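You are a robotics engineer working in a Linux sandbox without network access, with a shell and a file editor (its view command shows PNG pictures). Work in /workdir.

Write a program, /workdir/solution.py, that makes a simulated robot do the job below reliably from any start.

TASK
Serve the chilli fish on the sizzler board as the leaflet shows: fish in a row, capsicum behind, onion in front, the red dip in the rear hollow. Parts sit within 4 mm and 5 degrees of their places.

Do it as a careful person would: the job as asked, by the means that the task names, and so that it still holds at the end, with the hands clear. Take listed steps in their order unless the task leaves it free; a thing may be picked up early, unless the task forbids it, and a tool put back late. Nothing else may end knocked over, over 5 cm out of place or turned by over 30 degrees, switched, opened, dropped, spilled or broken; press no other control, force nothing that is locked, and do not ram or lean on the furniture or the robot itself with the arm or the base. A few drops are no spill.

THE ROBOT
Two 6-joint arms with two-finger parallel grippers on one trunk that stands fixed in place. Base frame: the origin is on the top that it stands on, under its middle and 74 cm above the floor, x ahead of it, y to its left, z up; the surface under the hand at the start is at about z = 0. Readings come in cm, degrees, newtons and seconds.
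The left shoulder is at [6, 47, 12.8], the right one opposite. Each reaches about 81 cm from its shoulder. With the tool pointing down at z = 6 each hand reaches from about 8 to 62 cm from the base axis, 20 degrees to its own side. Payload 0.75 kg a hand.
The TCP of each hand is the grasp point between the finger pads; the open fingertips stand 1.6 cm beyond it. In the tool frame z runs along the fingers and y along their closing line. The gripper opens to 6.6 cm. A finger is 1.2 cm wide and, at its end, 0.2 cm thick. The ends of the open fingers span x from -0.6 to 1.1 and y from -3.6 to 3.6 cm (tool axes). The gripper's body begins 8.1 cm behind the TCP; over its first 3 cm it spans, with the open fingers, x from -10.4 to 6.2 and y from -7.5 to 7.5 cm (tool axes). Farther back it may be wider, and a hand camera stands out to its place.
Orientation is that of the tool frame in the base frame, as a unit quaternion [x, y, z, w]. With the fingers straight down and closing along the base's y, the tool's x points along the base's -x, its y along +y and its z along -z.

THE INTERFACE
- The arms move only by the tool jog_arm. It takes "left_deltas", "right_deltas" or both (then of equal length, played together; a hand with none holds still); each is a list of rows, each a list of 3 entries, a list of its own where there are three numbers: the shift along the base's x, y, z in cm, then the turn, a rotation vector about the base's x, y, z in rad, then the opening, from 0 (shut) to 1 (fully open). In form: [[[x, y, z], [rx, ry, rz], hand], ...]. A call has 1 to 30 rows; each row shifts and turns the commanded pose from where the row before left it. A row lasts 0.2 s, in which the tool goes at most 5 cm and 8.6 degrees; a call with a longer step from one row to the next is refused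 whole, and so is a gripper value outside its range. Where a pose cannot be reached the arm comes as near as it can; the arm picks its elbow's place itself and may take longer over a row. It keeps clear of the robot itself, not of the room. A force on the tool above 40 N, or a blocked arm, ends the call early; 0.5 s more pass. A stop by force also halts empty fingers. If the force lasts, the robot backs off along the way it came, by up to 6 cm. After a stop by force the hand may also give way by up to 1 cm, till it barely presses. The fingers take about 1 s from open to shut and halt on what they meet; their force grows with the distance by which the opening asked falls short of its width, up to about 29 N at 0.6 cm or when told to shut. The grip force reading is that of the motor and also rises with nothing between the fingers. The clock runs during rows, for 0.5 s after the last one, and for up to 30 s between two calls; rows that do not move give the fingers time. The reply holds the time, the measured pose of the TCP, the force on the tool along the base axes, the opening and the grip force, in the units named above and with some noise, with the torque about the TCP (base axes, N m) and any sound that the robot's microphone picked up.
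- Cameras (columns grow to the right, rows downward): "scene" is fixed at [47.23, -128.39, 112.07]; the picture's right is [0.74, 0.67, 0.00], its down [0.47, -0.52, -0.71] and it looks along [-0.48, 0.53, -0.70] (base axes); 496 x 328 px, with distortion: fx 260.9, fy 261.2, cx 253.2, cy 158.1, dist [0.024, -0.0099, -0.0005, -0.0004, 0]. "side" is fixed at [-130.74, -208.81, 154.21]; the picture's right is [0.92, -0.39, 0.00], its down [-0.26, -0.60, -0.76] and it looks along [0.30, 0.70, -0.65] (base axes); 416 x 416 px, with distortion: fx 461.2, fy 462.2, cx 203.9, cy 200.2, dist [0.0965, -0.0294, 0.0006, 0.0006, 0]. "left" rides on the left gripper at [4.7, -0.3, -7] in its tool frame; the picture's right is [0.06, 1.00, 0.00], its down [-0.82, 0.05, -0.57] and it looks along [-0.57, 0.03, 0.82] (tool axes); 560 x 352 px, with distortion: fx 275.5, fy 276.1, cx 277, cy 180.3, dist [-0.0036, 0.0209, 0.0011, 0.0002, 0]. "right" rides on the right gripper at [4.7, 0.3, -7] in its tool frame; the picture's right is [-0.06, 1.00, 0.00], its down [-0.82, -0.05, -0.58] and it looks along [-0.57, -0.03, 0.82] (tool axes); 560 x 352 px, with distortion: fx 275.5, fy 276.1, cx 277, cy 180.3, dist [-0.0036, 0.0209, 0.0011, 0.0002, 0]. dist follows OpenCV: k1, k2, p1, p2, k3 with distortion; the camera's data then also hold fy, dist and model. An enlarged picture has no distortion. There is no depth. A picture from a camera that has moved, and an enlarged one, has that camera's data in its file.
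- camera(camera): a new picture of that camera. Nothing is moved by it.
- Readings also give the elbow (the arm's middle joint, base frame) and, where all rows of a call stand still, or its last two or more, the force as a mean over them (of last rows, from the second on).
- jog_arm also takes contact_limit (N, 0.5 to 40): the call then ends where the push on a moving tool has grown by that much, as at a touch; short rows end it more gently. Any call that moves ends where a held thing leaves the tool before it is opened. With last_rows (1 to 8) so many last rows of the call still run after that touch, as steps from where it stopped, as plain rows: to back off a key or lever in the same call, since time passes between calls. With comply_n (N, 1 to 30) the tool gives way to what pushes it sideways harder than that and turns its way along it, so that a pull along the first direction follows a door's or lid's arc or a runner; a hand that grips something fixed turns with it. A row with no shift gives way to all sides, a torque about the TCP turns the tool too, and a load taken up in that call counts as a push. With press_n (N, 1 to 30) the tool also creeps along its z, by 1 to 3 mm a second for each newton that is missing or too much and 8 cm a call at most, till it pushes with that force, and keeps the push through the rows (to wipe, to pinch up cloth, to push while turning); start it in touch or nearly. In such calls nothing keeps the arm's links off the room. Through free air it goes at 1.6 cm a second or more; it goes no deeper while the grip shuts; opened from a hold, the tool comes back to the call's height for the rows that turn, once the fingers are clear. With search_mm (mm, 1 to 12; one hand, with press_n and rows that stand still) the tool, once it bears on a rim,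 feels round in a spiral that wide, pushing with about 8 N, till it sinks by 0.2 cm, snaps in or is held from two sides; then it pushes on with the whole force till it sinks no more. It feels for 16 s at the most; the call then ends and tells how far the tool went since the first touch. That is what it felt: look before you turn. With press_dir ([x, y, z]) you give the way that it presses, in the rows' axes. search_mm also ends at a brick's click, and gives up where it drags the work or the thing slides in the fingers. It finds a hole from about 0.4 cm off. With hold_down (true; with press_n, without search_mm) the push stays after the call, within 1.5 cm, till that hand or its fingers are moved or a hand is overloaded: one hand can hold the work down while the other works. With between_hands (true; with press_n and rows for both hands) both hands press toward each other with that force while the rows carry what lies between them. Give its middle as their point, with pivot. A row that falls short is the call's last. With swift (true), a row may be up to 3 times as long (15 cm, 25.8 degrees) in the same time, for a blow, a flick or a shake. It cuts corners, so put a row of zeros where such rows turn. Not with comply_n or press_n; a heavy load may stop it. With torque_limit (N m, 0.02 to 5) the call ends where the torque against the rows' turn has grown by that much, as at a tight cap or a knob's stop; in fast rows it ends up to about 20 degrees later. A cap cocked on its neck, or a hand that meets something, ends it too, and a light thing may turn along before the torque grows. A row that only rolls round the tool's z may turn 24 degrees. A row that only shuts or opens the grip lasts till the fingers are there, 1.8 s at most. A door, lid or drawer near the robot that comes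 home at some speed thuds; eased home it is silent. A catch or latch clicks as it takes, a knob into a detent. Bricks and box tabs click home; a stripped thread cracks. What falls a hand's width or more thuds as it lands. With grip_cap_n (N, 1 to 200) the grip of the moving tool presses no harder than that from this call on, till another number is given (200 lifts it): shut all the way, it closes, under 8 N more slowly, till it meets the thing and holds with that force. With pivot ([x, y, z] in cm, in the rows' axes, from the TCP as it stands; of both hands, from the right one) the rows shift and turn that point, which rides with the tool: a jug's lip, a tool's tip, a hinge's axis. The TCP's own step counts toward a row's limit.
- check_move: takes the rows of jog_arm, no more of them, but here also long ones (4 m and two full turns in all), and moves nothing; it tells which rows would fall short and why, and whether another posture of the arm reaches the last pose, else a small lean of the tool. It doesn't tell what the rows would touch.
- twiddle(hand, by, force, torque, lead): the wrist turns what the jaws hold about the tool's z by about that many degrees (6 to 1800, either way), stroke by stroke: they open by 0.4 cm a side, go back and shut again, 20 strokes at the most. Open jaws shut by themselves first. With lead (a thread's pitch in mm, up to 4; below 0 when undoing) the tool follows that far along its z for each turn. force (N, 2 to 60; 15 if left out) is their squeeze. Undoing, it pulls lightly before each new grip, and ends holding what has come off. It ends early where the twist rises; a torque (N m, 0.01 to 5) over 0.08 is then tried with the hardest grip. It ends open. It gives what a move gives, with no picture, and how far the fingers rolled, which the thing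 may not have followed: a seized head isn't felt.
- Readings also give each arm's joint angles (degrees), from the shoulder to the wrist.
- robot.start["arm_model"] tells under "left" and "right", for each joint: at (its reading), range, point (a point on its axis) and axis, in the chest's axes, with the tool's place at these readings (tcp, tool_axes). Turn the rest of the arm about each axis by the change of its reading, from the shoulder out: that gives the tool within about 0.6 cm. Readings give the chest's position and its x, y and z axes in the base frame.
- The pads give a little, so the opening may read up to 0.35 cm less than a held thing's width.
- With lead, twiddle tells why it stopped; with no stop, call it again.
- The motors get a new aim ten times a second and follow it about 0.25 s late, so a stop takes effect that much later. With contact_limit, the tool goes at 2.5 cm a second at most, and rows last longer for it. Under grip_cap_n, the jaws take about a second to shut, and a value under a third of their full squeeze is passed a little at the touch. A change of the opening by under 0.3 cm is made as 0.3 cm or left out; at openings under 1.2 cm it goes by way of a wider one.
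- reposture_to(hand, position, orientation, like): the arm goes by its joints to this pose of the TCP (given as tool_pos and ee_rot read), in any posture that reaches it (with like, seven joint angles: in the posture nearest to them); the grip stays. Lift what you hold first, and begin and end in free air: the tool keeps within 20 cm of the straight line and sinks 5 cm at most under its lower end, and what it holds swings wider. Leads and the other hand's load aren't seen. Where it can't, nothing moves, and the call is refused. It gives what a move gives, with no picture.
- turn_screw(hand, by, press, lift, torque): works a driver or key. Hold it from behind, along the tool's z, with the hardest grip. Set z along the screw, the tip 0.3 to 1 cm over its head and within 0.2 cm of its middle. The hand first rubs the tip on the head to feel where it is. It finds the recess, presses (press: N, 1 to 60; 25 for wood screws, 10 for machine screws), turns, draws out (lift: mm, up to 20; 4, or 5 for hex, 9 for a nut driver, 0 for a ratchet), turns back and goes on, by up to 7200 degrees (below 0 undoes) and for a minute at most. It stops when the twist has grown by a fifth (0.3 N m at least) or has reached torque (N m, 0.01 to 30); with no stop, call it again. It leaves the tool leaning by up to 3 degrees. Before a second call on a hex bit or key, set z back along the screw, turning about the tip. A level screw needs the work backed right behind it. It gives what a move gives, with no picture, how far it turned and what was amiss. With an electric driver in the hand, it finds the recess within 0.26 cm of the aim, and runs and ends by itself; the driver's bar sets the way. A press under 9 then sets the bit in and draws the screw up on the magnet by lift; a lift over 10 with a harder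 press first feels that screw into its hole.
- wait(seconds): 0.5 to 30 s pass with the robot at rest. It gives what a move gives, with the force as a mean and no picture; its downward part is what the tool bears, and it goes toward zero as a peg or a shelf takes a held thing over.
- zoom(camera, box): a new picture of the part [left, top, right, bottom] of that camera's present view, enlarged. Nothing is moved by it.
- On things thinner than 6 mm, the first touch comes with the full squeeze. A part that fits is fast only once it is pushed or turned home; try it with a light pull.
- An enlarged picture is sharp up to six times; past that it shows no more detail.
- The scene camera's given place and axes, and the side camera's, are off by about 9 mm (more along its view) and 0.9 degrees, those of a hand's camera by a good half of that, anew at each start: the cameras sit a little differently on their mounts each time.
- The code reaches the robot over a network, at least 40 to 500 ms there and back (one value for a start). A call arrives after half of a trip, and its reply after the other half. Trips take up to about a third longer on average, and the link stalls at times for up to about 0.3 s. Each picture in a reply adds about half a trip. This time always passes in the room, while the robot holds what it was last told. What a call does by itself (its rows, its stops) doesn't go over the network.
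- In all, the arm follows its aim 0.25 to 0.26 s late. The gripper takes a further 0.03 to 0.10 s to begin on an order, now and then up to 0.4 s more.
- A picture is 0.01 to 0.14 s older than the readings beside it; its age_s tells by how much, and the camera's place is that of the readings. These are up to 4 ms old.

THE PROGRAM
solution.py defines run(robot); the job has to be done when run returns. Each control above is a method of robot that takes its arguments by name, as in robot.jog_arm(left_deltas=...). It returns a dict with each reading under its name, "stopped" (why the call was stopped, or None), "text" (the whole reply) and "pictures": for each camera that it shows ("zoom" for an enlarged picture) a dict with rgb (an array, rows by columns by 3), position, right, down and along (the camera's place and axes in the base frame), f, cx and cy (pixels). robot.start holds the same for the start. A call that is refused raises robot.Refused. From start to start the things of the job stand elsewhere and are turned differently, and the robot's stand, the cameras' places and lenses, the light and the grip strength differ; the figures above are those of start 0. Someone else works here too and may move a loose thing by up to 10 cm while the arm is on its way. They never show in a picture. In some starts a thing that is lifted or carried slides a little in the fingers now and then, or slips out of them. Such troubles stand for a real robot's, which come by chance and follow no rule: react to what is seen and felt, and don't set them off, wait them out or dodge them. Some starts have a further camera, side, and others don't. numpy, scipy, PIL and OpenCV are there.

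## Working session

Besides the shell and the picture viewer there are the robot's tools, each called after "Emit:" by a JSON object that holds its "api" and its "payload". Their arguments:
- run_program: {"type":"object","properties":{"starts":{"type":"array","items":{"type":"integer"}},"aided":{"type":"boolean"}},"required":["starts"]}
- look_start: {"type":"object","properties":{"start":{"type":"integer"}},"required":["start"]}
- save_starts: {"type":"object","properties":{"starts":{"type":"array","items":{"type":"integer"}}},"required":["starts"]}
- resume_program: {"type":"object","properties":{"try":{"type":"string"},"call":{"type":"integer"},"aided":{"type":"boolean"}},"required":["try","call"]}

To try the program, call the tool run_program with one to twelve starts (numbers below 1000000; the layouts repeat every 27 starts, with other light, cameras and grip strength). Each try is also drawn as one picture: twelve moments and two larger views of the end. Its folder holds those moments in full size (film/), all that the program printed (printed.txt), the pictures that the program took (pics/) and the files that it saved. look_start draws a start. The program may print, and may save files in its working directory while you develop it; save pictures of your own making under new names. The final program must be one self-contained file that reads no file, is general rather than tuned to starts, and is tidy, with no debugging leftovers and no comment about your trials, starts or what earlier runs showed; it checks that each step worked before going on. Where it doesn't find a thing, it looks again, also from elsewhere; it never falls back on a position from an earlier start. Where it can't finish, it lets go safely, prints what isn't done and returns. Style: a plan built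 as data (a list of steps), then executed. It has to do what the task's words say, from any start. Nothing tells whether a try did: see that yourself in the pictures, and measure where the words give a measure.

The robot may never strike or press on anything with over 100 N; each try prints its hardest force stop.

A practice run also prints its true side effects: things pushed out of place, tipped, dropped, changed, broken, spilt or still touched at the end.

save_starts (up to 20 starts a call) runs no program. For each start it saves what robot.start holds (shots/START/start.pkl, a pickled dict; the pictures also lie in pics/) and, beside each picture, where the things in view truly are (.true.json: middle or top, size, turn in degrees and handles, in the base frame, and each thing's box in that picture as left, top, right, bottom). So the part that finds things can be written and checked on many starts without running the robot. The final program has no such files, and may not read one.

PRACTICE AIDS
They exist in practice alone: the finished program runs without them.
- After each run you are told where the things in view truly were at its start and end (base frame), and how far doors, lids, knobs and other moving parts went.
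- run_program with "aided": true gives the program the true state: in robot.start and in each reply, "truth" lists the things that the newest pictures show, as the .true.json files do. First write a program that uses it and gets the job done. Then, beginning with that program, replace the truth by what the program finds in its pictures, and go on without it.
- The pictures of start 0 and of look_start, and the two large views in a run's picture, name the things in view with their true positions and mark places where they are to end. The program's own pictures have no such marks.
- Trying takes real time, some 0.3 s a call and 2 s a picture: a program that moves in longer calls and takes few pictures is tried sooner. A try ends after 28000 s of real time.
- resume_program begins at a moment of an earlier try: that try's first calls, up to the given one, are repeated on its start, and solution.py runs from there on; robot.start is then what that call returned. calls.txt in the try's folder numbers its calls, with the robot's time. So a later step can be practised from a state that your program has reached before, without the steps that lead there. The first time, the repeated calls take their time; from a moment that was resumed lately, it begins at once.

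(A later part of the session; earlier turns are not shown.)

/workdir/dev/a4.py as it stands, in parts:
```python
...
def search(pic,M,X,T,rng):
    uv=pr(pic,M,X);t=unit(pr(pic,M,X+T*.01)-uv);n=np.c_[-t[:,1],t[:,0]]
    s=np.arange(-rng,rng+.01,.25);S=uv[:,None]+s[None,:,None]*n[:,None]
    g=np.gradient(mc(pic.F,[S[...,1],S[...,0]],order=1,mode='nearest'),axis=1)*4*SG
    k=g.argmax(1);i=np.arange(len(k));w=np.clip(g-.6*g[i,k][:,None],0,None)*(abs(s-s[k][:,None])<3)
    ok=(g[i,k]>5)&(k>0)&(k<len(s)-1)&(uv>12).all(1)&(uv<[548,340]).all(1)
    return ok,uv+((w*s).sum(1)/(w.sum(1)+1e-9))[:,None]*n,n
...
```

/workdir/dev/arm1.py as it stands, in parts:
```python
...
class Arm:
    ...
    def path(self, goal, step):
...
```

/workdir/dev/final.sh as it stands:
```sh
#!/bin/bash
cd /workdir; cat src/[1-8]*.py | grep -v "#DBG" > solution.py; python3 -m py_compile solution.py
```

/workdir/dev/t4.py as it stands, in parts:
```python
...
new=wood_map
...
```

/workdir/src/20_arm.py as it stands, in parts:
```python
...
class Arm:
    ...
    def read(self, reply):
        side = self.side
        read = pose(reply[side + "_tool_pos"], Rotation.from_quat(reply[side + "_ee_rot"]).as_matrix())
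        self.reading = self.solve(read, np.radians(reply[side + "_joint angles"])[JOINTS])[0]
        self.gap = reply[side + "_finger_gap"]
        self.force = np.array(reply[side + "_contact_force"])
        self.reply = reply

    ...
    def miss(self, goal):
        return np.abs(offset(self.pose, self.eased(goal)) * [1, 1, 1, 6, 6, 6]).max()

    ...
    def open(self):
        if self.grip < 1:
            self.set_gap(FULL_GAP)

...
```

Emit:
{"api": "run_program", "payload": {"starts": [1122,1121,1116,1113,1105,1111], "aided": true}}

```text
start 1122: the program ran to its end; ended at 1725 s after 837 calls; force stops 0; side effects: none; picture: runs/037_start1122/film.png
truly, at the start (base frame, cm): wooden sizzler board middle [35.6, 13.5, 1.0], turned -91.0 degrees; black sizzler dish middle [38.1, 54.9, 1.4], turned -3.0 degrees; glazed chilli fish piece middle [27.2, -16.0, 1.6], turned -12.0 degrees; glazed chilli fish piece middle [27.2, -22.4, 1.6], turned 13.0 degrees; glazed chilli fish piece middle [26.9, -29.0, 1.6], turned -22.0 degrees; glazed chilli fish piece middle [34.5, -16.4, 1.6], turned 8.0 degrees; glazed chilli fish piece middle [35.7, -22.2, 1.6], turned -106.0 degrees; capsicum chunk middle [40.2, -13.5, 1.3], turned -108.0 degrees; capsicum chunk middle [41.0, -22.6, 1.3], turned -102.0 degrees; red onion chunk middle [47.7, -16.3, 1.3], turned -77.0 degrees; red onion chunk middle [47.5, -22.8, 1.3], turned -102.0 degrees; glass of chilli dip middle [47.3, 42.9, 2.1], turned -93.0 degrees; glass of soy dip middle [38.3, 43.4, 2.1], turned -93.0 degrees; black handled serving spoon middle [41.8, -31.4, 1.1], turned 178.0 degrees; white food tray middle [37.5, -23.5, 0.7], turned -92.0 degrees; sizzler leaflet middle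 [62.7, 14.6, 13.3], turned -92.0 degrees
truly, at the end (base frame, cm): wooden sizzler board middle [35.6, 13.5, 1.0], turned -91.0 degrees; black sizzler dish middle [38.4, 17.9, 2.4], turned -91.0 degrees; glazed chilli fish piece middle [38.3, 13.7, 3.1], turned -2.0 degrees; glazed chilli fish piece middle [38.2, 9.7, 3.1], turned -1.0 degrees; glazed chilli fish piece middle [38.3, 17.9, 3.1], turned -2.0 degrees; red onion chunk middle [34.5, 22.5, 2.8], turned -91.0 degrees; red onion chunk middle [34.3, 13.4, 2.8], turned -92.0 degrees; glass of chilli dip middle [42.2, -0.5, 3.1], turned 61.0 degrees; glass of soy dip middle [35.2, -0.4, 3.1], turned -8.0 degrees; lime half middle [28.2, -0.3, 2.5], turned 54.0 degrees; black handled serving spoon middle [28.0, 18.5, 2.1], turned -91.0 degrees; yellow napkin middle [36.1, -46.0, 0.6], its own corners [[28.7, -45.8, 0.1], [18.4, -55.4, 0.2], [37.1, -39.7, 0.2], [55.5, -39.3, 0.9]], 54% lying open; grey serving tray middle [38.0, 51.3, 0.7], turned -93.0 degrees; white food tray middle [37.4, -23.6, 0.7], turned -92.0 degrees

start 1121: the program ran to its end; ended at 1784 s after 1014 calls; force stops 0; side effects: none; picture: runs/037_start1121/film.png
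truly, at the start (base frame, cm): wooden sizzler board middle [35.5, 8.8, 1.0], turned -88.0 degrees; black sizzler dish middle [37.5, 45.1, 1.4], turned 0.0 degrees; glazed chilli fish piece middle [27.2, -20.4, 1.6], turned -7.0 degrees; glazed chilli fish piece middle [27.7, -26.8, 1.6], turned 18.0 degrees; glazed chilli fish piece middle [27.9, -33.4, 1.6], turned -17.0 degrees; glazed chilli fish piece middle [34.5, -20.3, 1.6], turned 13.0 degrees; glazed chilli fish piece middle [35.0, -26.7, 1.6], turned -2.0 degrees; capsicum chunk middle [41.0, -20.6, 1.3], turned -85.0 degrees; capsicum chunk middle [41.5, -25.9, 1.3], turned -97.0 degrees; red onion chunk middle [49.7, -19.6, 1.3], turned -113.0 degrees; red onion chunk middle [48.0, -25.6, 1.3], turned -97.0 degrees; glass of chilli dip middle [47.3, 33.6, 2.1], turned -90.0 degrees; glass of soy dip middle [38.3, 33.6, 2.1], turned -90.0 degrees; lime half middle [29.0, 33.6, 1.5], turned -90.0 degrees; black handled serving spoon middle [42.9, -34.7, 1.1], turned -177.0 degrees; white food tray middle [38.1, -27.1, 0.7], turned -87.0 degrees
truly, at the end (base frame, cm): wooden sizzler board middle [35.6, 8.8, 1.0], turned -89.0 degrees; black sizzler dish middle [38.3, 13.3, 2.4], turned -89.0 degrees; glazed chilli fish piece middle [38.3, 9.3, 3.1], turned 1.0 degrees; glazed chilli fish piece middle [38.5, 5.3, 3.1], turned 0.0 degrees; glazed chilli fish piece middle [37.9, 21.6, 3.1], turned 0.0 degrees; glazed chilli fish piece middle [38.2, 13.6, 3.1], turned 1.0 degrees; capsicum chunk middle [42.3, 9.2, 2.8], turned -89.0 degrees; red onion chunk middle [34.1, 8.8, 2.8], turned -88.0 degrees; glass of chilli dip middle [42.7, -4.8, 3.1], turned 36.0 degrees; glass of soy dip middle [35.7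, -5.0, 3.1], turned -29.0 degrees; lime half middle [28.8, -5.3, 2.5], turned 77.0 degrees; black handled serving spoon middle [27.7, 13.5, 2.1], turned -88.0 degrees; grey serving tray middle [37.5, 41.5, 0.7], turned -90.0 degrees; yellow napkin middle [36.1, -51.0, 0.6], its own corners [[28.7, -50.8, 0.1], [18.4, -60.4, 0.2], [37.1, -44.7, 0.2], [55.5, -44.3, 0.9]], 54% lying open; white food tray middle [38.1, -27.1, 0.7], turned -87.0 degrees

start 1116: the program ran to its end; ended at 2042 s after 964 calls; force stops 0; side effects: none; picture: runs/037_start1116/film.png
truly, at the start (base frame, cm): wooden sizzler board middle [35.2, 3.7, 1.0], turned -84.0 degrees; black sizzler dish middle [38.6, 45.0, 1.4], turned -11.0 degrees; glazed chilli fish piece middle [38.8, -37.2, 1.6], turned 37.0 degrees; glazed chilli fish piece middle [27.2, -29.7, 1.6], turned 15.0 degrees; glazed chilli fish piece middle [27.8, -21.0, 1.6], turned 15.0 degrees; glazed chilli fish piece middle [34.3, -23.5, 1.6], turned 10.0 degrees; glazed chilli fish piece middle [34.5, -30.0, 1.6], turned -5.0 degrees; capsicum chunk middle [42.3, -21.2, 1.3], turned 125.0 degrees; capsicum chunk middle [30.8, -36.4, 1.3], turned -91.0 degrees; red onion chunk middle [42.4, -29.9, 1.3], turned 134.0 degrees; red onion chunk middle [47.5, -29.5, 1.3], turned -100.0 degrees; glass of chilli dip middle [46.0, 31.8, 2.1], turned -101.0 degrees; glass of soy dip middle [37.2, 33.6, 2.1], turned -101.0 degrees; black handled serving spoon middle [47.7, -43.6, 0.7], turned 179.0 degrees; white food tray middle [37.5, -30.5, 0.7], turned -90.0 degrees; sizzler leaflet middle [62.2, 4.0, 13.3], turned -90.0 degrees
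truly, at the end (base frame, cm): wooden sizzler board middle [35.3, 3.7, 1.0], turned -85.0 degrees; black sizzler dish middle [37.4, 8.4, 2.4], turned -84.0 degrees; glazed chilli fish piece middle [38.2, 0.3, 3.1], turned 6.0 degrees; glazed chilli fish piece middle [37.9, 4.4, 3.1], turned 5.0 degrees; glazed chilli fish piece middle [37.4, 8.6, 3.1], turned 5.0 degrees; glazed chilli fish piece middle [36.5, 16.6, 3.1], turned 4.0 degrees; glazed chilli fish piece middle [36.8, 12.5, 3.1], turned 4.0 degrees; capsicum chunk middle [40.9, 13.3, 2.8], turned -84.0 degrees; capsicum chunk middle [41.9, 4.5, 2.8], turned -84.0 degrees; red onion chunk middle [32.8, 12.4, 2.8], turned -84.0 degrees; red onion chunk middle [33.8, 3.7, 2.8], turned -84.0 degrees; glass of chilli dip middle [43.4, -9.5, 3.1], turned 72.0 degrees; glass of soy dip middle [36.3, -10.1, 3.1], turned 37.0 degrees; lime half middle [29.4, -10.7, 2.5], turned 25.0 degrees; black handled serving spoon middle [27.0, 7.8, 2.1], turned -84.0 degrees; grey serving tray middle [37.9, 41.5, 0.7], turned -101.0 degrees

start 1113: the program ran to its end; ended at 1400 s after 787 calls; force stops 0; side effects: none; picture: runs/037_start1113/film.png
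truly, at the start (base frame, cm): wooden sizzler board middle [31.6, -1.9, 1.0], turned -94.0 degrees; black sizzler dish middle [33.0, 36.9, 1.4], turned 1.0 degrees; glazed chilli fish piece middle [22.9, -30.6, 1.6], turned -9.0 degrees; glazed chilli fish piece middle [23.2, -37.0, 1.6], turned 16.0 degrees; glazed chilli fish piece middle [23.2, -43.6, 1.6], turned -19.0 degrees; glazed chilli fish piece middle [30.2, -30.6, 1.6], turned 11.0 degrees; glazed chilli fish piece middle [30.5, -37.1, 1.6], turned -4.0 degrees; capsicum chunk middle [36.9, -30.0, 1.3], turned -74.0 degrees; capsicum chunk middle [38.2, -36.5, 1.3], turned -168.0 degrees; red onion chunk middle [42.8, -29.3, 1.3], turned -122.0 degrees; red onion chunk middle [43.5, -36.3, 1.3], turned -99.0 degrees; glass of chilli dip middle [42.9, 25.5, 2.1], turned -89.0 degrees; glass of soy dip middle [33.9, 25.4, 2.1], turned -89.0 degrees; lime half middle [24.6, 25.3, 1.5], turned -89.0 degrees; black handled serving spoon middle [38.2, -45.3, 1.1], turned -179.0 degrees; grey serving tray middle [33.0, 33.3, 0.7], turned -89.0 degrees
truly, at the end (base frame, cm): wooden sizzler board middle [31.6, -1.9, 1.0], turned -94.0 degrees; black sizzler dish middle [34.6, 2.5, 2.4], turned -94.0 degrees; glazed chilli fish piece middle [34.8, 6.7, 3.1], turned -6.0 degrees; glazed chilli fish piece middle [34.2, -1.5, 3.1], turned -5.0 degrees; glazed chilli fish piece middle [34.0, -5.8, 3.1], turned -5.0 degrees; glazed chilli fish piece middle [35.0, 10.7, 3.1], turned -5.0 degrees; glazed chilli fish piece middle [34.7, 2.4, 3.1], turned -5.0 degrees; capsicum chunk middle [39.0, 6.7, 2.8], turned -94.0 degrees; capsicum chunk middle [38.1, -2.3, 2.8], turned -95.0 degrees; red onion chunk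 middle [30.7, 7.1, 2.8], turned -94.0 degrees; red onion chunk middle [30.3, -1.8, 2.8], turned -95.0 degrees; glass of chilli dip middle [37.4, -16.3, 3.1], turned -152.0 degrees; glass of soy dip middle [30.5, -15.5, 3.1], turned -169.0 degrees; lime half middle [23.5, -15.1, 2.5], turned -6.0 degrees; black handled serving spoon middle [24.2, 3.5, 2.1], turned -94.0 degrees; white food tray middle [33.5, -37.6, 0.7], turned -89.0 degrees

start 1105: the program ran to its end; ended at 1466 s after 854 calls; force stops 0; side effects: none; picture: runs/037_start1105/film.png
truly, at the start (base frame, cm): wooden sizzler board middle [35.7, 17.0, 1.0], turned -88.0 degrees; black sizzler dish middle [37.3, 54.8, 1.4], turned 0.0 degrees; glazed chilli fish piece middle [27.0, -8.3, 1.6], turned -10.0 degrees; glazed chilli fish piece middle [27.2, -14.7, 1.6], turned 15.0 degrees; glazed chilli fish piece middle [27.4, -24.0, 1.6], turned -64.0 degrees; glazed chilli fish piece middle [39.9, -9.3, 1.6], turned 93.0 degrees; glazed chilli fish piece middle [34.5, -15.0, 1.6], turned -5.0 degrees; capsicum chunk middle [46.8, -7.5, 1.3], turned 38.0 degrees; red onion chunk middle [41.2, -16.3, 1.3], turned 51.0 degrees; red onion chunk middle [47.5, -14.5, 1.3], turned -100.0 degrees; glass of chilli dip middle [47.0, 43.3, 2.1], turned -90.0 degrees; glass of soy dip middle [38.0, 43.3, 2.1], turned -90.0 degrees; lime half middle [28.7, 43.4, 1.5], turned -90.0 degrees; black handled serving spoon middle [42.0, -23.3, 1.1], turned -180.0 degrees; white food tray middle [37.5, -15.5, 0.7], turned -90.0 degrees; yellow napkin middle [36.1, -41.0, 0.6], its own corners [[28.7, -40.8, 0.1], [18.4, -50.4, 0.2], [37.1, -34.7, 0.2], [55.5, -34.3, 0.9]], 54% lying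 open
truly, at the end (base frame, cm): wooden sizzler board middle [36.5, 16.9, 1.0], turned -89.0 degrees; black sizzler dish middle [39.1, 21.3, 2.4], turned -89.0 degrees; glazed chilli fish piece middle [39.1, 29.5, 3.1], turned -1.0 degrees; glazed chilli fish piece middle [39.1, 25.4, 3.1], turned -1.0 degrees; glazed chilli fish piece middle [39.3, 13.1, 3.1], turned 0.0 degrees; glazed chilli fish piece middle [39.1, 21.3, 3.1], turned 1.0 degrees; glazed chilli fish piece middle [39.2, 17.2, 3.1], turned 1.0 degrees; capsicum chunk middle [43.3, 25.9, 2.8], turned -89.0 degrees; capsicum chunk middle [43.3, 16.9, 2.8], turned -89.0 degrees; red onion chunk middle [35.0, 16.7, 2.8], turned -90.0 degrees; red onion chunk middle [35.0, 25.7, 2.8], turned -90.0 degrees; glass of chilli dip middle [43.5, 3.0, 3.1], turned 97.0 degrees; glass of soy dip middle [36.6, 3.0, 3.1], turned 1.0 degrees; lime half middle [29.8, 2.8, 2.5], turned -143.0 degrees; black handled serving spoon middle [28.7, 21.6, 2.1], turned -89.0 degrees; yellow napkin middle [36.1, -41.0, 0.6], its own corners [[28.7, -40.8, 0.1], [18.4, -50.4, 0.2], [37.1, -34.7, 0.2], [55.5, -34.3, 0.9]], 54% lying open

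start 1111: the program ran to its end; ended at 2137 s after 1211 calls; force stops 0; side effects: none; picture: runs/037_start1111/film.png
truly, at the start (base frame, cm): wooden sizzler board middle [36.3, 2.2, 1.0], turned -87.0 degrees; black sizzler dish middle [36.7, 42.6, 1.4], turned -2.0 degrees; glazed chilli fish piece middle [40.9, -29.2, 1.6], turned -176.0 degrees; glazed chilli fish piece middle [27.8, -32.3, 1.6], turned 18.0 degrees; glazed chilli fish piece middle [29.2, -41.8, 1.6], turned 1.0 degrees; glazed chilli fish piece middle [34.3, -22.6, 1.6], turned -167.0 degrees; glazed chilli fish piece middle [26.8, -23.9, 1.6], turned 86.0 degrees; capsicum chunk middle [41.7, -23.4, 1.3], turned -171.0 degrees; capsicum chunk middle [41.9, -34.4, 1.3], turned 75.0 degrees; red onion chunk middle [47.7, -24.6, 1.3], turned -72.0 degrees; red onion chunk middle [47.0, -29.8, 1.3], turned 174.0 degrees; glass of chilli dip middle [46.0, 30.8, 2.1], turned -92.0 degrees; glass of soy dip middle [37.0, 31.1, 2.1], turned -92.0 degrees; lime half middle [27.7, 31.5, 1.5], turned -92.0 degrees; black handled serving spoon middle [43.0, -40.1, 1.1], turned -177.0 degrees; sizzler leaflet middle [63.8, 3.4, 13.3], turned -90.0 degrees
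truly, at the end (base frame, cm): wooden sizzler board middle [36.4, 2.1, 1.0], turned -87.0 degrees; black sizzler dish middle [38.7, 6.8, 2.4], turned -87.0 degrees; glazed chilli fish piece middle [38.6, 6.8, 3.1], turned 2.0 degrees; glazed chilli fish piece middle [38.4, 11.0, 3.1], turned 2.0 degrees; glazed chilli fish piece middle [38.8, 2.8, 3.1], turned 3.0 degrees; glazed chilli fish piece middle [38.3, 14.9, 3.1], turned 3.0 degrees; glazed chilli fish piece middle [39.1, -1.2, 3.1], turned 3.0 degrees; capsicum chunk middle [42.5, 11.5, 2.8], turned -87.0 degrees; capsicum chunk middle [42.9, 2.6, 2.8], turned -87.0 degrees; red onion chunk middle [34.3, 11.0, 2.8], turned -87.0 degrees; red onion chunk middle [34.8, 2.1, 2.8], turned -86.0 degrees; glass of chilli dip middle [43.9, -11.4, 3.1], turned 81.0 degrees; glass of soy dip middle [36.8, -11.7, 3.1], turned 172.0 degrees; lime half middle [30.1, -12.1, 2.5], turned 27.0 degrees; black handled serving spoon middle [28.3, 6.6, 2.1], turned -87.0 degrees; grey serving tray middle [36.5, 39.0, 0.7], turned -92.0 degrees
```

```bash
cd /workdir; for f in runs/037_*/notes.txt; do echo "== $f"; grep -E "ROUND|CHECK dish|TROUBLE|FINAL|CRASH|UNSERVE|nudge" $f | cut -c1-330; done
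```

```text
== runs/037_start1105/notes.txt
ROUND
CHECK dish 0 33.52 88.3 t=83 far
CHECK dish 1 0.37 0.1 t=178 (0.1 -0.1 0.0|0|0)
  nudge [ 0.23 -0.07  0.   -0.    0.    0.33] [-1.7  1.6  0.5]
  nudge [ 0.09 -0.02  0.   -0.    0.    0.03] [-8.3  5.4  3.3]
CHECK dish 2 0.12 0.3 t=209 (0.1 0.1 0.0|0|0)
ROUND
CHECK dish 0 0.17 0.3 t=1391 (0.1 0.1 0.0|0|0)
FINAL di(0.1 0.1 0.0|0|0) fi(0.0 0.1 0.0|-2|0) fi(0.0 0.1 0.0|-2|0) fi(0.0 0.0 0.0|0|0) fi(0.0 0.0 0.0|0|0) fi(0.0 0.1 0.0|-1|0) ca(-0.0 0.2 0.0|0|0) ca(-0.0 0.0 0.0|0|0) on(0.0 0.1 0.0|-1|0) on(0.0 -0.1 0.0|-1|0) so(0.1 0.1 0.0|0|0) ch(0.2 -0.0 0.0|0|0) sp(-0.0 0.1 0.0|0|0) li(0.2 0.1 0.0|0|0) t=1465 spent 24 cpu 112
== runs/037_start1111/notes.txt
ROUND
CHECK dish 0 35.72 84.6 t=84 far
CHECK dish 1 0.15 -0.3 t=235 (-0.2 0.2 0.0|0|0)
TROUBLE fish the fingers did not close on the fish as they should
TROUBLE fish the fish is not where it was
TROUBLE fish the fingers did not close on the fish as they should
TROUBLE fish the fingers did not close on the fish as they should
TROUBLE fish the fingers did not close on the fish as they should
TROUBLE fish the fingers did not close on the fish as they should
ROUND
CHECK dish 0 0.30 -0.3 t=1899 (-0.2 0.2 0.0|0|0)
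  nudge [-0.26 -0.22  0.   -0.    0.    0.4 ] [-2.6  0.5  6.9]
  nudge [-0.14  0.08  0.    0.    0.   -0.58] [ 0.7  3.4 -0.6]
  nudge [ 0.06 -0.01 -0.    0.   -0.   -0.29] [ 2.6 -4.1 -1.3]
CHECK dish 1 0.03 0.2 t=1939 (-0.1 -0.1 0.0|0|0)
ROUND
CHECK dish 0 0.03 0.3 t=2026 (-0.1 -0.1 0.0|0|0)
FINAL di(-0.1 -0.1 0.0|0|0) fi(0.1 0.0 0.0|0|0) fi(-0.1 -0.1 0.0|-1|0) fi(-0.0 -0.1 0.0|-1|0) fi(-0.1 -0.1 0.0|0|0) fi(-0.2 -0.0 0.0|0|0) ca(0.0 -0.1 0.0|0|0) ca(-0.1 -0.1 0.0|0|0) on(0.1 -0.1 0.0|0|0) on(-0.0 -0.0 0.0|1|0) so(0.0 -0.1 0.0|0|0) ch(0.1 -0.0 0.0|0|0) sp(-0.1 -0.1 0.0|0|0) li(0.1 -0.0 0.0|0|0) t=2137 spent 47 cpu 1
== runs/037_start1113/notes.txt
ROUND
CHECK dish 0 34.39 95.0 t=79 far
CHECK dish 1 0.08 -1.3 t=188 (-0.2 0.1 0.0|-1|0)
  nudge [-0.01 -0.23  0.    0.    0.    2.04] [-0.1 -0.2  5. ]
  nudge [ 0.06  0.19 -0.   -0.    0.    0.24] [-1.5  4.   0.3]
  nudge [ 0.12 -0.05  0.   -0.   -0.    0.62] [ 1.3 -7.2 -1.3]
CHECK dish 2 0.06 0.2 t=230 (-0.1 0.1 0.0|0|0)
ROUND
CHECK dish 0 0.18 0.1 t=1318 (-0.1 0.1 0.0|0|0)
FINAL di(-0.1 0.1 0.0|0|0) fi(-0.0 -0.2 0.0|-1|0) fi(-0.1 -0.1 0.0|-2|0) fi(0.1 0.1 0.0|-1|0) fi(-0.1 -0.1 0.0|-1|0) fi(0.1 -0.0 0.0|-1|0) ca(0.0 -0.0 0.0|0|0) ca(0.0 -0.3 0.0|-1|0) on(0.2 -0.1 0.0|0|0) on(0.1 0.1 0.0|-1|0) so(-0.2 0.1 0.0|0|0) ch(0.2 -0.0 0.0|0|0) sp(-0.1 0.0 0.0|0|0) li(-0.1 -0.2 0.0|0|0) t=1400 spent 21 cpu 9
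== runs/037_start1116/notes.txt
ROUND
CHECK dish 0 36.51 73.6 t=94 far
CHECK dish 1 0.05 -1.3 t=228 (-0.1 0.2 0.0|-2|0)
  nudge [ 0.1  -0.13  0.   -0.    0.    1.3 ] [-1.8 -1.5  5.4]
  nudge [-0.02  0.06 -0.    0.    0.    0.33] [-2.7  3.  -0.4]
  nudge [-0.03 -0.08  0.    0.   -0.    0.49] [ 1.6 -4.4 -0.7]
CHECK dish 2 0.13 0.1 t=268 (-0.1 0.3 0.0|0|0)
ROUND
CHECK dish 0 0.30 -0.2 t=1735 (0.1 0.3 0.0|-1|0)
  nudge [-0.34  0.05  0.   -0.   -0.    0.53] [-3.1 -1.   6.9]
  nudge [-0.17 -0.04 -0.    0.   -0.    0.41] [ 2.3  0.1 -1.5]
  nudge [ 0.1   0.01  0.   -0.    0.   -0.11] [-2.1  3.8 -0.1]
CHECK dish 1 0.05 0.8 t=1783 (0.0 -0.1 0.0|1|0)
ROUND
CHECK dish 0 0.06 0.7 t=1915 (0.0 -0.1 0.0|1|0)
FINAL di(0.0 -0.1 0.0|1|0) fi(-0.0 -0.0 0.0|-2|0) fi(-0.0 -0.2 0.0|-2|0) fi(-0.2 0.0 0.0|-1|0) fi(-0.1 0.1 0.0|-1|0) fi(-0.1 -0.1 0.0|0|0) ca(-0.0 -0.1 0.0|0|0) ca(-0.2 -0.0 0.0|0|0) on(0.0 -0.1 0.0|0|0) on(-0.2 0.0 0.0|0|0) so(0.0 -0.0 0.0|0|0) ch(0.1 0.1 0.0|0|0) sp(-0.0 -0.1 0.0|1|0) li(0.0 -0.1 0.0|0|0) t=2041 spent 24 cpu 1
== runs/037_start1121/notes.txt
ROUND
CHECK dish 0 32.03 88.5 t=80 far
CHECK dish 1 0.07 -0.9 t=178 (0.2 0.2 0.0|-1|0)
ROUND
CHECK dish 0 0.31 -0.9 t=1517 (0.2 0.2 0.0|-1|0)
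  nudge [-0.02 -0.02  0.   -0.    0.    2.23] [-2.8  0.5  8. ]
  nudge [ 0.02  0.37  0.    0.   -0.   -1.73] [-1.6  2.9 -0.5]
  nudge [ 0.08 -0.08  0.   -0.   -0.   -0.13] [-1.  -2.6 -1.4]
CHECK dish 1 0.13 0.2 t=1559 (0.0 0.2 0.0|0|0)
ROUND
CHECK dish 0 0.16 0.1 t=1684 (0.0 0.2 0.0|0|0)
FINAL di(0.0 0.2 0.0|0|0) fi(-0.1 -0.3 0.0|-1|0) fi(-0.2 -0.0 0.0|0|0) fi(-0.3 -0.1 0.0|0|0) fi(-0.1 -0.1 0.0|0|0) fi(-0.2 0.1 0.0|-1|0) ca(-0.2 -0.1 0.0|1|0) ca(-0.3 -0.2 0.0|0|0) on(-0.1 -0.1 0.0|1|0) on(-0.1 -0.2 0.0|1|0) so(-0.0 0.1 0.0|0|0) ch(-0.1 0.1 0.0|0|0) sp(-0.0 -0.0 0.0|1|0) li(0.2 -0.0 0.0|0|0) t=1783 spent 27 cpu 
== runs/037_start1122/notes.txt
ROUND
CHECK dish 0 37.00 88.3 t=96 far
CHECK dish 1 0.13 0.2 t=206 (0.1 0.1 0.0|0|0)
ROUND
CHECK dish 0 0.12 0.3 t=1637 (0.1 0.1 0.0|0|0)
FINAL di(0.1 0.1 0.0|0|0) fi(0.2 -0.0 0.0|-2|0) fi(0.2 -0.2 0.0|-1|0) fi(0.0 -0.1 0.0|-1|0) fi(0.1 -0.0 0.0|-1|0) fi(0.0 -0.1 0.0|0|0) ca(0.1 -0.1 0.0|-1|0) ca(0.0 -0.0 0.0|-1|0) on(-0.0 0.1 0.0|0|0) on(0.1 0.1 0.0|-1|0) so(0.1 0.0 0.0|0|0) ch(0.1 0.0 0.0|0|0) sp(-0.1 0.1 0.0|0|0) li(0.1 -0.2 0.0|0|2) t=1724 spent 23 cpu 107
```

```bash
cd /workdir && dev/final.sh; f=runs/037_start1111/notes.txt; a=$(grep -n TROUBLE $f | head -1 | cut -d: -f1); b=$(grep -n TROUBLE $f | tail -1 | cut -d: -f1); sed -n "$((a-14)),$((b+22))p" $f | grep -vE "  put|  go|MISS" | cut -c1-190 | head -90; sed -n '/    def grasp/,/    def nudge/p' src/70_work.py | grep -v DBG
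```

```text
   measure fish 0.90 44 0.01 [ 27.34 -23.89   0.13] 87.3 TRUE-est [0.09 0.13 0.25] yaw -0.8 tilt 0 pic 213
CHECK fish 0 36.97 83.1 t=371 far
LEG right [0.   0.35 1.3 ] 4.55 tip 0.40 lean 0 cost 11.5 [ 27.36 -23.9 ] -> [29.66 -7.33  2.  ] -26 tilt 0
   align dish 0.00 0 0.30 [0. 0. 0. 0. 0. 0.]
   align board 0.97 27 0.10 [-0.   -0.02  0.01  0.1  -0.02  0.15]
   home fish 0.85 52 0.03 [ 27.32 -23.85   0.12] 86.4 TRUE-est [0.11 0.08 0.26] yaw 0.1 tilt 0 pic 216
   align dish 0.00 0 0.30 [0. 0. 0. 0. 0. 0.]
   align board 0.95 20 0.12 [ 0.03 -0.07  0.01  0.06 -0.   -0.04]
   home fish 0.81 54 0.03 [ 27.32 -23.84   0.19] 86.1 TRUE-est [0.12 0.08 0.19] yaw 0.4 tilt 0 pic 220
   align dish 0.00 0 0.30 [0. 0. 0. 0. 0. 0.]
   align board 0.68 14 0.14 [ 0.05 -0.09  0.01  0.08 -0.01 -0.02]
   home fish 0.71 56 0.03 [ 27.26 -23.83   0.17] 86.2 TRUE-est [0.18 0.07 0.21] yaw 0.3 tilt 0 pic 222
  at Room(opening=0.7, keep=0.35, cost=0.0) [ 0.01  0.11 -0.05  0.   -0.    0.  ] [0.7 0.3 1.7]
  shut 4.91 4.55 4.60
TROUBLE fish the fingers did not close on the fish as they should
keep board [0.8]
keep tray [0.96]
find tray 0.80 [36.8 39.2] 0.96
find tray 0.54 [ 38.4 -28. ] 0.52
find tray 0.33 [47.6  7.6] 0.29
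find tray 0.49 [40.  36.4] 0.52
find tray 0.45 [44.8 10. ] 0.25
find tray 0.37 [ 42.  -35.2] 0.42
keep dish [0.91]
keep chilli dip [0.89]
keep soy dip [0.89]
keep capsicum [0.79 0.82]
keep onion [0.9 0.9]
keep fish [0.87 0.84 0.89 0.84 0.81]
keep lime [0.95]
keep spoon [0.74]
SURVEY, missing []
   align tray 0.44 10 0.30 [ 0.2   0.01  0.04 -0.08 -0.14  0.11]
   measure fish 0.00 45 0.60 [ 41.39 -29.52   0.4 ] -174.1 TRUE-est [-4.19  3.57 -0.03] yaw -5.4 tilt 0 pic 256
TROUBLE fish the fish is not where it was
keep board [0.8]
keep tray [0.96 0.51]
find tray 0.80 [36.8 39.2] 0.96
find tray 0.54 [ 38.4 -28. ] 0.51
find tray 0.33 [47.6  7.6] 0.27
find tray 0.49 [40.  36.4] 0.52
find tray 0.45 [44.8 10. ] 0.24
find tray 0.37 [ 42.  -35.2] 0.41
keep dish [0.9]
keep chilli dip [0.9]
keep soy dip [0.9]
keep capsicum [0.82 0.77]
keep onion [0.91 0.89]
keep fish [0.86 0.86 0.84 0.85 0.03]
find fish 0.93 [ 30.  -42.4] 0.85
find fish 0.91 [ 27.2 -24.4] 0.84
find fish 0.90 [ 28.4 -32.8] 0.86
find fish 0.90 [ 36.8 -25.6] 0.89
find fish 0.87 [38.8 15.6] 0.86
keep lime [0.94]
keep spoon [0.73]
SURVEY, missing []
   align tray 0.80 50 0.09 [ 0.05 -0.38 -0.05  0.29  0.81  0.26]
   measure fish 0.91 46 0.01 [ 27.11 -24.21   0.43] 87.9 TRUE-est [ 0.28 -0.2  -0.06] yaw 0.6 tilt 0 pic 290
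CHECK fish 0 37.38 84.5 t=524 far
LEG right [0.   0.35 1.3 ] 4.55 tip 0.40 lean 0 cost 11.5 [ 27.11 -24.21] -> [29.65 -7.28  2.  ] 63 tilt 0
   home fish 0.86 59 0.04 [ 27.1  -24.2    0.41] 88.1 TRUE-est [ 0.3  -0.21 -0.04] yaw 0.4 tilt 0 pic 292
   home fish 0.86 57 0.04 [ 27.12 -24.2    0.44] 88.2 TRUE-est [ 0.28 -0.21 -0.07] yaw 0.3 tilt 0 pic 296
   home fish 0.77 54 0.04 [ 27.16 -24.23   0.38] 87.5 TRUE-est [ 0.24 -0.18 -0.01] yaw 1.0 tilt 0 pic 298
  at Room(opening=0.7, keep=0.35, cost=0.0) [ 0.08 -0.01  0.04  0.   -0.   -0.  ] [-0.4 -0.2  1.2]
  shut 4.86 4.55 3.70
TROUBLE fish the fingers did not close on the fish as they should
keep board [0.82]
keep tray [0.96 0.52]
find tray 0.80 [36.8 39.2] 0.96
find tray 0.55 [ 38.4 -28.4] 0.52
find tray 0.33 [47.6  7.6] 0.25
find tray 0.49 [40.  36.4] 0.52
find tray 0.45 [44.8 10. ] 0.23
find tray 0.39 [ 41.6 -30. ] 0.44
keep dish [0.9]
keep chilli dip [0.9]
keep soy dip [0.89]
keep capsicum [0.86 0.76]
keep onion [0.9  0.89]
keep fish [0.89 0.81 0.88 0.84 0.87]
keep lime [0.94]
keep spoon [0.73]
SURVEY, missing []
   align tray 0.56 23 0.30 [-0.03 -0.    0.    0.05  0.01  0.18]
   measure fish 0.84 46 0.01 [ 28.32 -33.34   0.42] 20.3 TRUE-est [ 0.26  0.13 -0.04] yaw 0.2 tilt 0 pic 331
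CHECK fish 0 45.82 16.9 t=602 far
LEG right [0.   0.35 1.3 ] 4.55 tip 0.40 lean 0 cost 11.5 [ 28.32 -33.34] -> [29.65 -7.29  2.  ] -26 tilt 0
   home fish 0.92 52 0.03 [ 28.38 -33.33   0.43] 20.7 TRUE-est [ 0.2   0.12 -0.05] yaw -0.2 tilt 0 pic 334
   home fish 0.85 53 0.03 [ 28.32 -33.31   0.41] 19.9 TRUE-est [ 0.26  0.1  -0.04] yaw 0.6 tilt 0 pic 337
    def grasp(self, arm, thing, grip):
        """Closes the fingers on a thing. Gives it as a load."""
        kind = thing.kind
        self.aim = thing.frame @ grip.tool
        self.take_over(arm)
        self.travel(arm, self.aim @ pose((0, 0, -6)))
        self.home(arm, thing, 0.68)
        relief = self.scene.relief(thing)
        room = room_for(kind, thing.frame, grip, relief)
        if room is None:
            raise Trouble("there is no room for the fingers at the %s" % kind.name)
        arm.set_gap(opening(grip, room))
        hand = place(thing.frame @ grip.tool, hand_cloud(opening(grip, room), grip.width))
        low = np.clip((relief.top(hand) + 0.1 - hand[:, 2]).max(), 0, kind.brush)
        high = max(kind.cloud[:, 2].max() + 0.5 - place(grip.tool, TIP)[2], 1.5)
        slide = slide_of(self.aim)
        for height, step in ((high, 1.5), (low + 0.35, 0.6)):
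            arm.go(moved(thing.frame @ grip.tool, height * slide), step, 0.12, 2)
            view = self.home(arm, thing, 0.45)
        shape = kind.shape if kind.bears else Trace(kind.shape, view, thing.frame, self.scene.in_front(thing))
        self.aim = moved(thing.frame @ grip.tool, low * slide)
        arm.go(self.aim, 0.3, 0.15, 4, press=kind.force + 3)
        if arm.pose[2, 3] - self.aim[2, 3] > (0.15 if arm.force[2] > 12 else 0.3):
            raise Trouble("the fingers do not get down beside the %s" % kind.name)
        arm.set_gap(0, grip_cap_n=kind.force)
        if not max(grip.width - 0.75, 0.2) < arm.gap < grip.width + 0.2:
            raise Trouble("the fingers did not close on the %s as they should" % kind.name)
        return Load(arm, thing, grip, shape)

    def nudge(self, load, frame):
```

```bash
cd /workdir && grep -E "^  shut|^LEG|TROUBLE|^   feel|^CHECK fish" runs/037_start1111/notes.txt | awk '/^   feel/{if(p!="f")print; p="f"; next}{p="";print}' | cut -c1-150 | head -52; echo; python3 - <<'EOF'
import glob,re,collections,numpy as np
D=collections.defaultdict(list)
for f in glob.glob('runs/0[23][0-9]_*/notes.txt'):
    if int(f[5:8])<25: continue
    for g,w in re.findall(r'^  shut (\S+) (\S+)',open(f).read(),re.M): D[w].append((float(g)-float(w),f[5:-10]))
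for w,v in sorted(D.items()):
    d=np.array([x[0] for x in v]);print(w,len(d),np.round(np.percentile(d,[0,5,50,95,100]),2),collections.Counter(x[1] for x in v if x[0]>=.2).most_common(5))
EOF
sed -n '/^def fish/,/^def lime/p' src/55_kinds.py
```

```text
LEG left [0.   6.75 1.3 ] 0.70 tip 0.73 lean 14 cost 9.1 [36.67 42.87] -> [39.18  7.24  1.4 ] -86 tilt 0
  shut 0.38 0.70 30.00
   feel 0.99 26 0.10 [ 0.02 -0.12  0.03  6.58 -0.74  0.69] tilt 6.8 gap 0.38 TRUE-est [-0.08 -0.1   0.  ] yaw 0.4 tilt 7 pic 70
CHECK fish 0 38.00 -170.0 t=264 far
LEG right [0.   0.35 1.3 ] 4.55 tip 0.40 lean 0 cost 11.5 [ 34.92 -22.52] -> [29.66 -7.33  2.  ] -26 tilt 0
  shut 4.32 4.55 4.80
   feel 0.97 28 0.03 [ 0.05  0.03 -0.02  0.03 -0.42  0.11] tilt 0.6 gap 4.32 TRUE-est [0.   0.09 0.44] yaw 0.0 tilt 1 pic 162
CHECK fish 1 24.41 -29.8 t=309 far
LEG left [0.   0.35 1.3 ] 4.55 tip 0.61 lean 20 cost 6.5 [29.69 -7.37] -> [38.77 15.28  1.9 ] 3 tilt 0
  shut 4.35 4.55 4.30
   feel 0.93 28 0.01 [-0.07 -0.01 -0.04  0.6   0.68  1.7 ] tilt 0.7 gap 4.34 TRUE-est [0.01 0.02 0.16] yaw -0.7 tilt 0 pic 191
CHECK fish 2 0.07 -0.0 t=353 (0.1 0.0 0.0|-1|1)
CHECK fish 0 36.97 83.1 t=371 far
LEG right [0.   0.35 1.3 ] 4.55 tip 0.40 lean 0 cost 11.5 [ 27.36 -23.9 ] -> [29.66 -7.33  2.  ] -26 tilt 0
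  shut 4.91 4.55 4.60
TROUBLE fish the fingers did not close on the fish as they should
TROUBLE fish the fish is not where it was
CHECK fish 0 37.38 84.5 t=524 far
LEG right [0.   0.35 1.3 ] 4.55 tip 0.40 lean 0 cost 11.5 [ 27.11 -24.21] -> [29.65 -7.28  2.  ] 63 tilt 0
  shut 4.86 4.55 3.70
TROUBLE fish the fingers did not close on the fish as they should
CHECK fish 0 45.82 16.9 t=602 far
LEG right [0.   0.35 1.3 ] 4.55 tip 0.40 lean 0 cost 11.5 [ 28.32 -33.34] -> [29.65 -7.29  2.  ] -26 tilt 0
  shut 4.36 4.55 4.50
   feel 0.95 34 0.03 [-0.03 -0.05 -0.06 -0.37  0.46  0.3 ] tilt 0.7 gap 4.36 TRUE-est [0.29 0.04 0.07] yaw -0.2 tilt 0 pic 343
CHECK fish 1 20.55 -30.5 t=639 far
LEG left [0.   0.35 1.3 ] 4.55 tip 0.61 lean 20 cost 6.4 [29.7 -7.1] -> [39.03 11.21  1.9 ] 3 tilt 0
  shut 4.34 4.55 4.40
   feel 0.94 27 0.01 [-0.22  0.07 -0.02 -0.11  0.29  0.75] tilt 0.9 gap 4.34 TRUE-est [ 0.01 -0.02  0.08] yaw 0.1 tilt 1 pic 370
CHECK fish 2 0.13 -0.5 t=683 (-0.1 -0.1 0.0|-1|1)
CHECK fish 0 33.99 86.1 t=695 far
LEG right [0.   0.35 1.3 ] 4.55 tip 0.70 lean 29 cost 7.9 [ 27.19 -24.66] -> [39.27  7.12  1.9 ] 3 tilt 0
  shut 4.82 4.55 4.20
TROUBLE fish the fingers did not close on the fish as they should
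CHECK fish 0 33.69 177.9 t=770 far
LEG right [0.   0.35 1.3 ] 4.55 tip 0.95 lean 29 cost 8.2 [ 36.85 -26.48] -> [39.28  7.12  1.9 ] 3 tilt 0
  shut 4.37 4.55 5.40
   feel 0.88 34 0.01 [ 0.06  0.15 -0.15 -0.18 -0.64 -2.89] tilt 0.9 gap 4.20 TRUE-est [ 0.09  0.22 -0.  ] yaw -0.2 tilt 5 pic 445
CHECK fish 1 0.05 -0.7 t=828 (-0.0 -0.1 0.0|-2|1)
CHECK fish 0 47.02 0.8 t=844 far
LEG right [0.   0.35 1.3 ] 4.55 tip 0.61 lean 20 cost 6.5 [ 30.25 -43.07] -> [39.52  3.03  1.9 ] 3 tilt 0
  shut 4.38 4.55 4.70
   feel 0.97 39 0.02 [-0.11  0.01 -0.05 -0.47  0.33  0.33] tilt 0.6 gap 4.38 TRUE-est [0.32 0.07 0.45] yaw -1.0 tilt 0 pic 478
CHECK fish 1 0.12 0.4 t=890 (-0.1 -0.2 0.0|0|1)
CHECK fish 0 27.07 87.8 t=894 far
LEG right [0.   0.35 1.3 ] 4.55 tip 0.50 lean -10 cost 6.2 [ 27.22 -25.05] -> [39.76 -1.07  1.9 ] 3 tilt 0
  shut 4.79 4.55 4.70
TROUBLE fish the fingers did not close on the fish as they should
CHECK fish 0 27.19 87.5 t=973 far
LEG right [0.   0.35 1.3 ] 4.55 tip 0.50 lean 10 cost 6.1 [ 27.33 -25.26] -> [39.76 -1.08  1.9 ] 3 tilt 0
  shut 4.81 4.55 4.60
TROUBLE fish the fingers did not close on the fish as they should

0.70 70 [-0.34 -0.33 -0.31 -0.18 -0.17] []
1.40 65 [-0.09 -0.09 -0.08 -0.06  0.08] []
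2.45 92 [-0.34 -0.31 -0.24 -0.16 -0.11] []
3.30 7 [-0.56 -0.55 -0.49 -0.43 -0.42] []
3.65 124 [-0.3  -0.17 -0.04  0.06  0.09] []
3.80 10 [-0.19 -0.19 -0.15 -0.06 -0.05] []
4.05 39 [-0.46 -0.37 -0.31 -0.25 -0.24] []
4.55 236 [-0.29 -0.23 -0.19 -0.13  0.36] [('037_start1111', 5)]
5.50 19 [-0.1  -0.08 -0.03  0.01  0.01] []
5.60 234 [-0.43 -0.36 -0.22 -0.11 -0.08] []
def fish():
    skin, tips = Fish(), {0.4: 0, 0.65: 0.3, 1.0: 0.8, 1.45: 4.0}
    lengthwise = [pinches((0, y, 1.3), 90, 4.55, tips, cost) for y, cost in ((0.35, 0), (0, 0.6), (0.7, 0.7))]
    across = [pinches((x, 0.08, 1.3), 0, 3.3, tips, cost) for x, cost in ((0, 0.2), (-0.6, 0.8), (0.6, 0.8))]
    return Kind("fish", 5, skin, Blot("is fish", 4.2, 3.0, 1.2, 0), layers(skin.points, (1.6, 1.9, 2.2, 2.45)),
                sum(lengthwise + across, []), body=skin, lies=PIECE_LIES)


def lime():
```

```bash
cd /workdir && f=runs/037_start1111/notes.txt; b=$(grep -n TROUBLE $f | tail -1 | cut -d: -f1); sed -n "$((b-6)),$((b+45))p" $f | grep -E "home|LEG|shut|  at |feel|CHECK" | cut -c1-170 | head -16; python3 - <<'EOF'
from PIL import Image
import glob,os
P={int(os.path.basename(p).split('_')[0]):p for p in glob.glob('runs/037_start1111/pics/*_right.png')}
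import re
N=open('runs/037_start1111/notes.txt').read().split('\n')
ks=[]
for i,l in enumerate(N):
    if l.startswith('  shut') and float(l.split()[1])>4.7 and l.split()[2]=='4.55':
        ks.append([int(re.search(r'pic (\d+)',m)[1]) for m in N[i-6:i] if 'home' in m][-1])
print(ks,[k for k in sorted(P) if 215<k<235])
def near(k): return P[min(P,key=lambda q:abs(q-(k+4)))]
im=Image.new('RGB',(1120,352))
for i,k in enumerate((ks[0],ks[-1])): im.paste(Image.open(near(k)),(560*i,0));print(near(k))
im.save('/tmp/miss.png')
EOF
```

```text
LEG right [0.   0.35 1.3 ] 4.55 tip 0.50 lean 10 cost 6.1 [ 27.33 -25.26] -> [39.76 -1.08  1.9 ] 3 tilt 0
   home fish 0.88 45 0.02 [ 27.32 -25.26   0.39] 90.4 TRUE-est [ 0.18 -0.25 -0.02] yaw 1.1 tilt 0 pic 543
   home fish 0.88 53 0.03 [ 27.34 -25.27   0.41] 91.1 TRUE-est [ 0.15 -0.24 -0.03] yaw 0.4 tilt 0 pic 547
   home fish 0.72 54 0.03 [ 27.36 -25.25   0.41] 90.5 TRUE-est [ 0.14 -0.27 -0.03] yaw 1.0 tilt 0 pic 549
  at Room(opening=0.7, keep=0.35, cost=0.0) [-0.04 -0.01  0.03  0.    0.    0.  ] [ 0.1 -0.6  2.8]
  shut 4.81 4.55 4.60
CHECK fish 0 27.78 88.9 t=1039 far
LEG right [-0.6   0.08  1.3 ] 3.30 tip 0.75 lean 10 cost 8.8 [ 27.28 -25.91] -> [39.74 -1.08  1.9 ] 3 tilt 0
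   home fish 0.91 43 0.02 [ 27.26 -25.89   0.42] 92.9 TRUE-est [ 0.21  0.06 -0.04] yaw -0.5 tilt 0 pic 584
   home fish 0.90 44 0.02 [ 27.3  -25.93   0.42] 92.3 TRUE-est [ 0.17  0.1  -0.05] yaw 0.1 tilt 0 pic 587
   home fish 0.85 46 0.02 [ 27.29 -25.92   0.42] 92.0 TRUE-est [ 0.18  0.09 -0.04] yaw 0.5 tilt 0 pic 589
  at Room(opening=0.7, keep=0.35, cost=0.0) [-0.03 -0.1   0.01  0.   -0.   -0.  ] [ 0.2 -0.1  2.3]
  shut 2.81 3.30 3.10
   feel 0.93 35 0.02 [-0.03  0.12 -0.02 -0.13  0.07  0.66] tilt 0.1 gap 2.81 TRUE-est [0.2 0.1 0.1] yaw 0.2 tilt 0 pic 593
   feel 0.91 35 0.02 [ 0.13  0.03  0.06 -0.44  0.88  0.54] tilt 1.4 gap 2.81 TRUE-est [-0.03  0.15 -0.21] yaw -0.1 tilt 1 pic 597
   feel 0.92 35 0.02 [ 0.13  0.03  0.06 -0.26  0.66  0.61] tilt 1.1 gap 2.81 TRUE-est [-0.05  0.12 -0.19] yaw -0.3 tilt 1 pic 599
[222, 298, 399, 507, 549] []
runs/037_start1111/pics/209_right.png
runs/037_start1111/pics/552_right.png
```

View /tmp/miss.png

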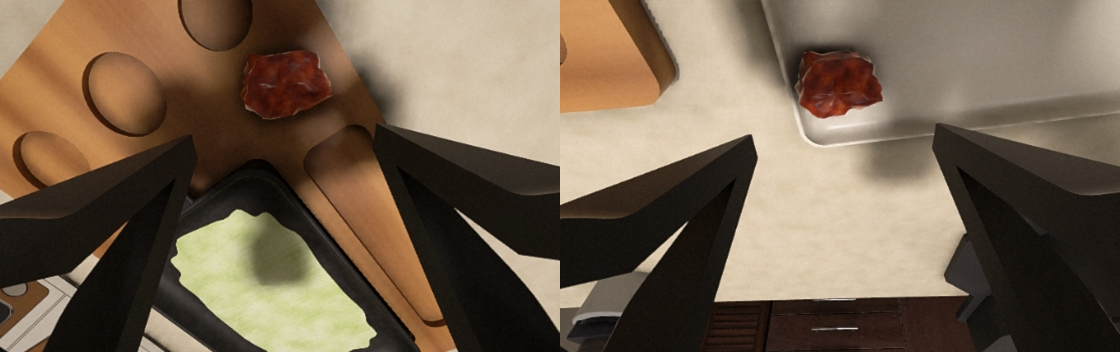

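```bash
cd /workdir && sed -n '/^def shunned/,/^$/p' src/65_route.py && grep -n "shunned\|mishaps" src/65_route.py && sed -n '/^def pinches/,/^$/p' src/55_kinds.py && grep -n "^Grip" src/55_kinds.py && sed -n '/^def first_leg/,$p' src/65_route.py | grep -v DBG | head -70
```

```text
def shunned(tools, mishaps, spread=1):
    """A cost on tool poses near those at which something went wrong."""
    cost = np.zeros(tools.shape[:-2])
    for mishap in mishaps:
        distance = np.linalg.norm(tools[..., :3, 3] - mishap[:3, 3], axis=-1)
        twist = np.linalg.norm(tools[..., :3, :3] - mishap[:3, :3], axis=(-2, -1))
        cost += 2.5 * np.exp(-((distance / 0.7) ** 2 + (twist / 0.4) ** 2) / spread ** 2)
    return cost

46:def shunned(tools, mishaps, spread=1):
49:    for mishap in mishaps:
56:def first_leg(scene, arms, thing, goal, mishaps):
79:    costs += shunned(tools, mishaps) + [grip.cost / 2 + LEG_COST / 2 for grip in kind.grips]
def pinches(point, yaw, width, tips, cost=0.0, roll=0.0, leans=range(-30, 31, 10)):
    """Grips that close on a point of a thing, along its y turned by yaw and roll, from both sides and leaning.

14:Grip = collections.namedtuple("Grip", "tool pinch width cost")
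def first_leg(scene, arms, thing, goal, mishaps):
    """The first pick and put of the cheapest route that takes a thing to a station, by way of rests if need be.

    Without a goal the route ends at any rest. A tumbled thing is rolled over at one, best on a free part of a tray.
    """
    kind, relief = thing.kind, scene.relief(thing)
    turns = [flat(yaw=yaw) for yaw in np.arange(kind.turns) * 360 / kind.turns]
    between = rests(scene, thing, relief)
    if isinstance(kind, Tumbled):
        rolls = [(kind.righted(80), 0.0), (kind.righted(66), 1.5)]
        ends = [Station(rest.bearer, rest.frame @ roll, cost + 6 * (relief.top(rest.frame[:3, 3], 4.0) > 0.5))
                for roll, cost in rolls for rest in between]
    else:
        ends = [goal._replace(frame=goal.frame @ spin) for spin in turns] if goal else between
    stations = [Station(None, thing.frame @ spin, np.inf) for spin in turns] + ends + between
    starts, goals = slice(0, len(turns)), slice(len(turns), len(turns) + len(ends))
    frames = np.array([station.frame for station in stations])
    tools = frames[:, None] @ np.array([grip.tool for grip in kind.grips])
    costs = np.array([2 * np.maximum(arm.strain(tools), arm.strain(moved(tools, 5 * UP))) for arm in arms])
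    where, which = np.nonzero(np.isfinite(costs).any(0))
    rooms = np.concatenate([room_costs(kind, frames[where[first:first + 500]], which[first:first + 500], relief)
                            for first in range(0, len(where) + 1, 500)])
    costs[:, where, which] += np.array([room.cost for room in ROOMS] + [np.inf])[rooms]
    costs += shunned(tools, mishaps) + [grip.cost / 2 + LEG_COST / 2 for grip in kind.grips]
    extra = np.array([station.cost for station in stations])
    to_go = np.full(len(stations), np.inf)
    for _ in range(4):
        to_go[goals] = 0
        onward = costs + (to_go + extra)[:, None]
        to_go = (costs + onward.min(1, keepdims=True)).min((0, 2))
    total = costs[:, starts] + onward.min(1, keepdims=True)
    arm, start, grip = np.unravel_index(total.argmin(), total.shape)
    return Leg(arms[arm], kind.grips[grip], frames[start], stations[onward[arm, :, grip].argmin()], total.min())
```

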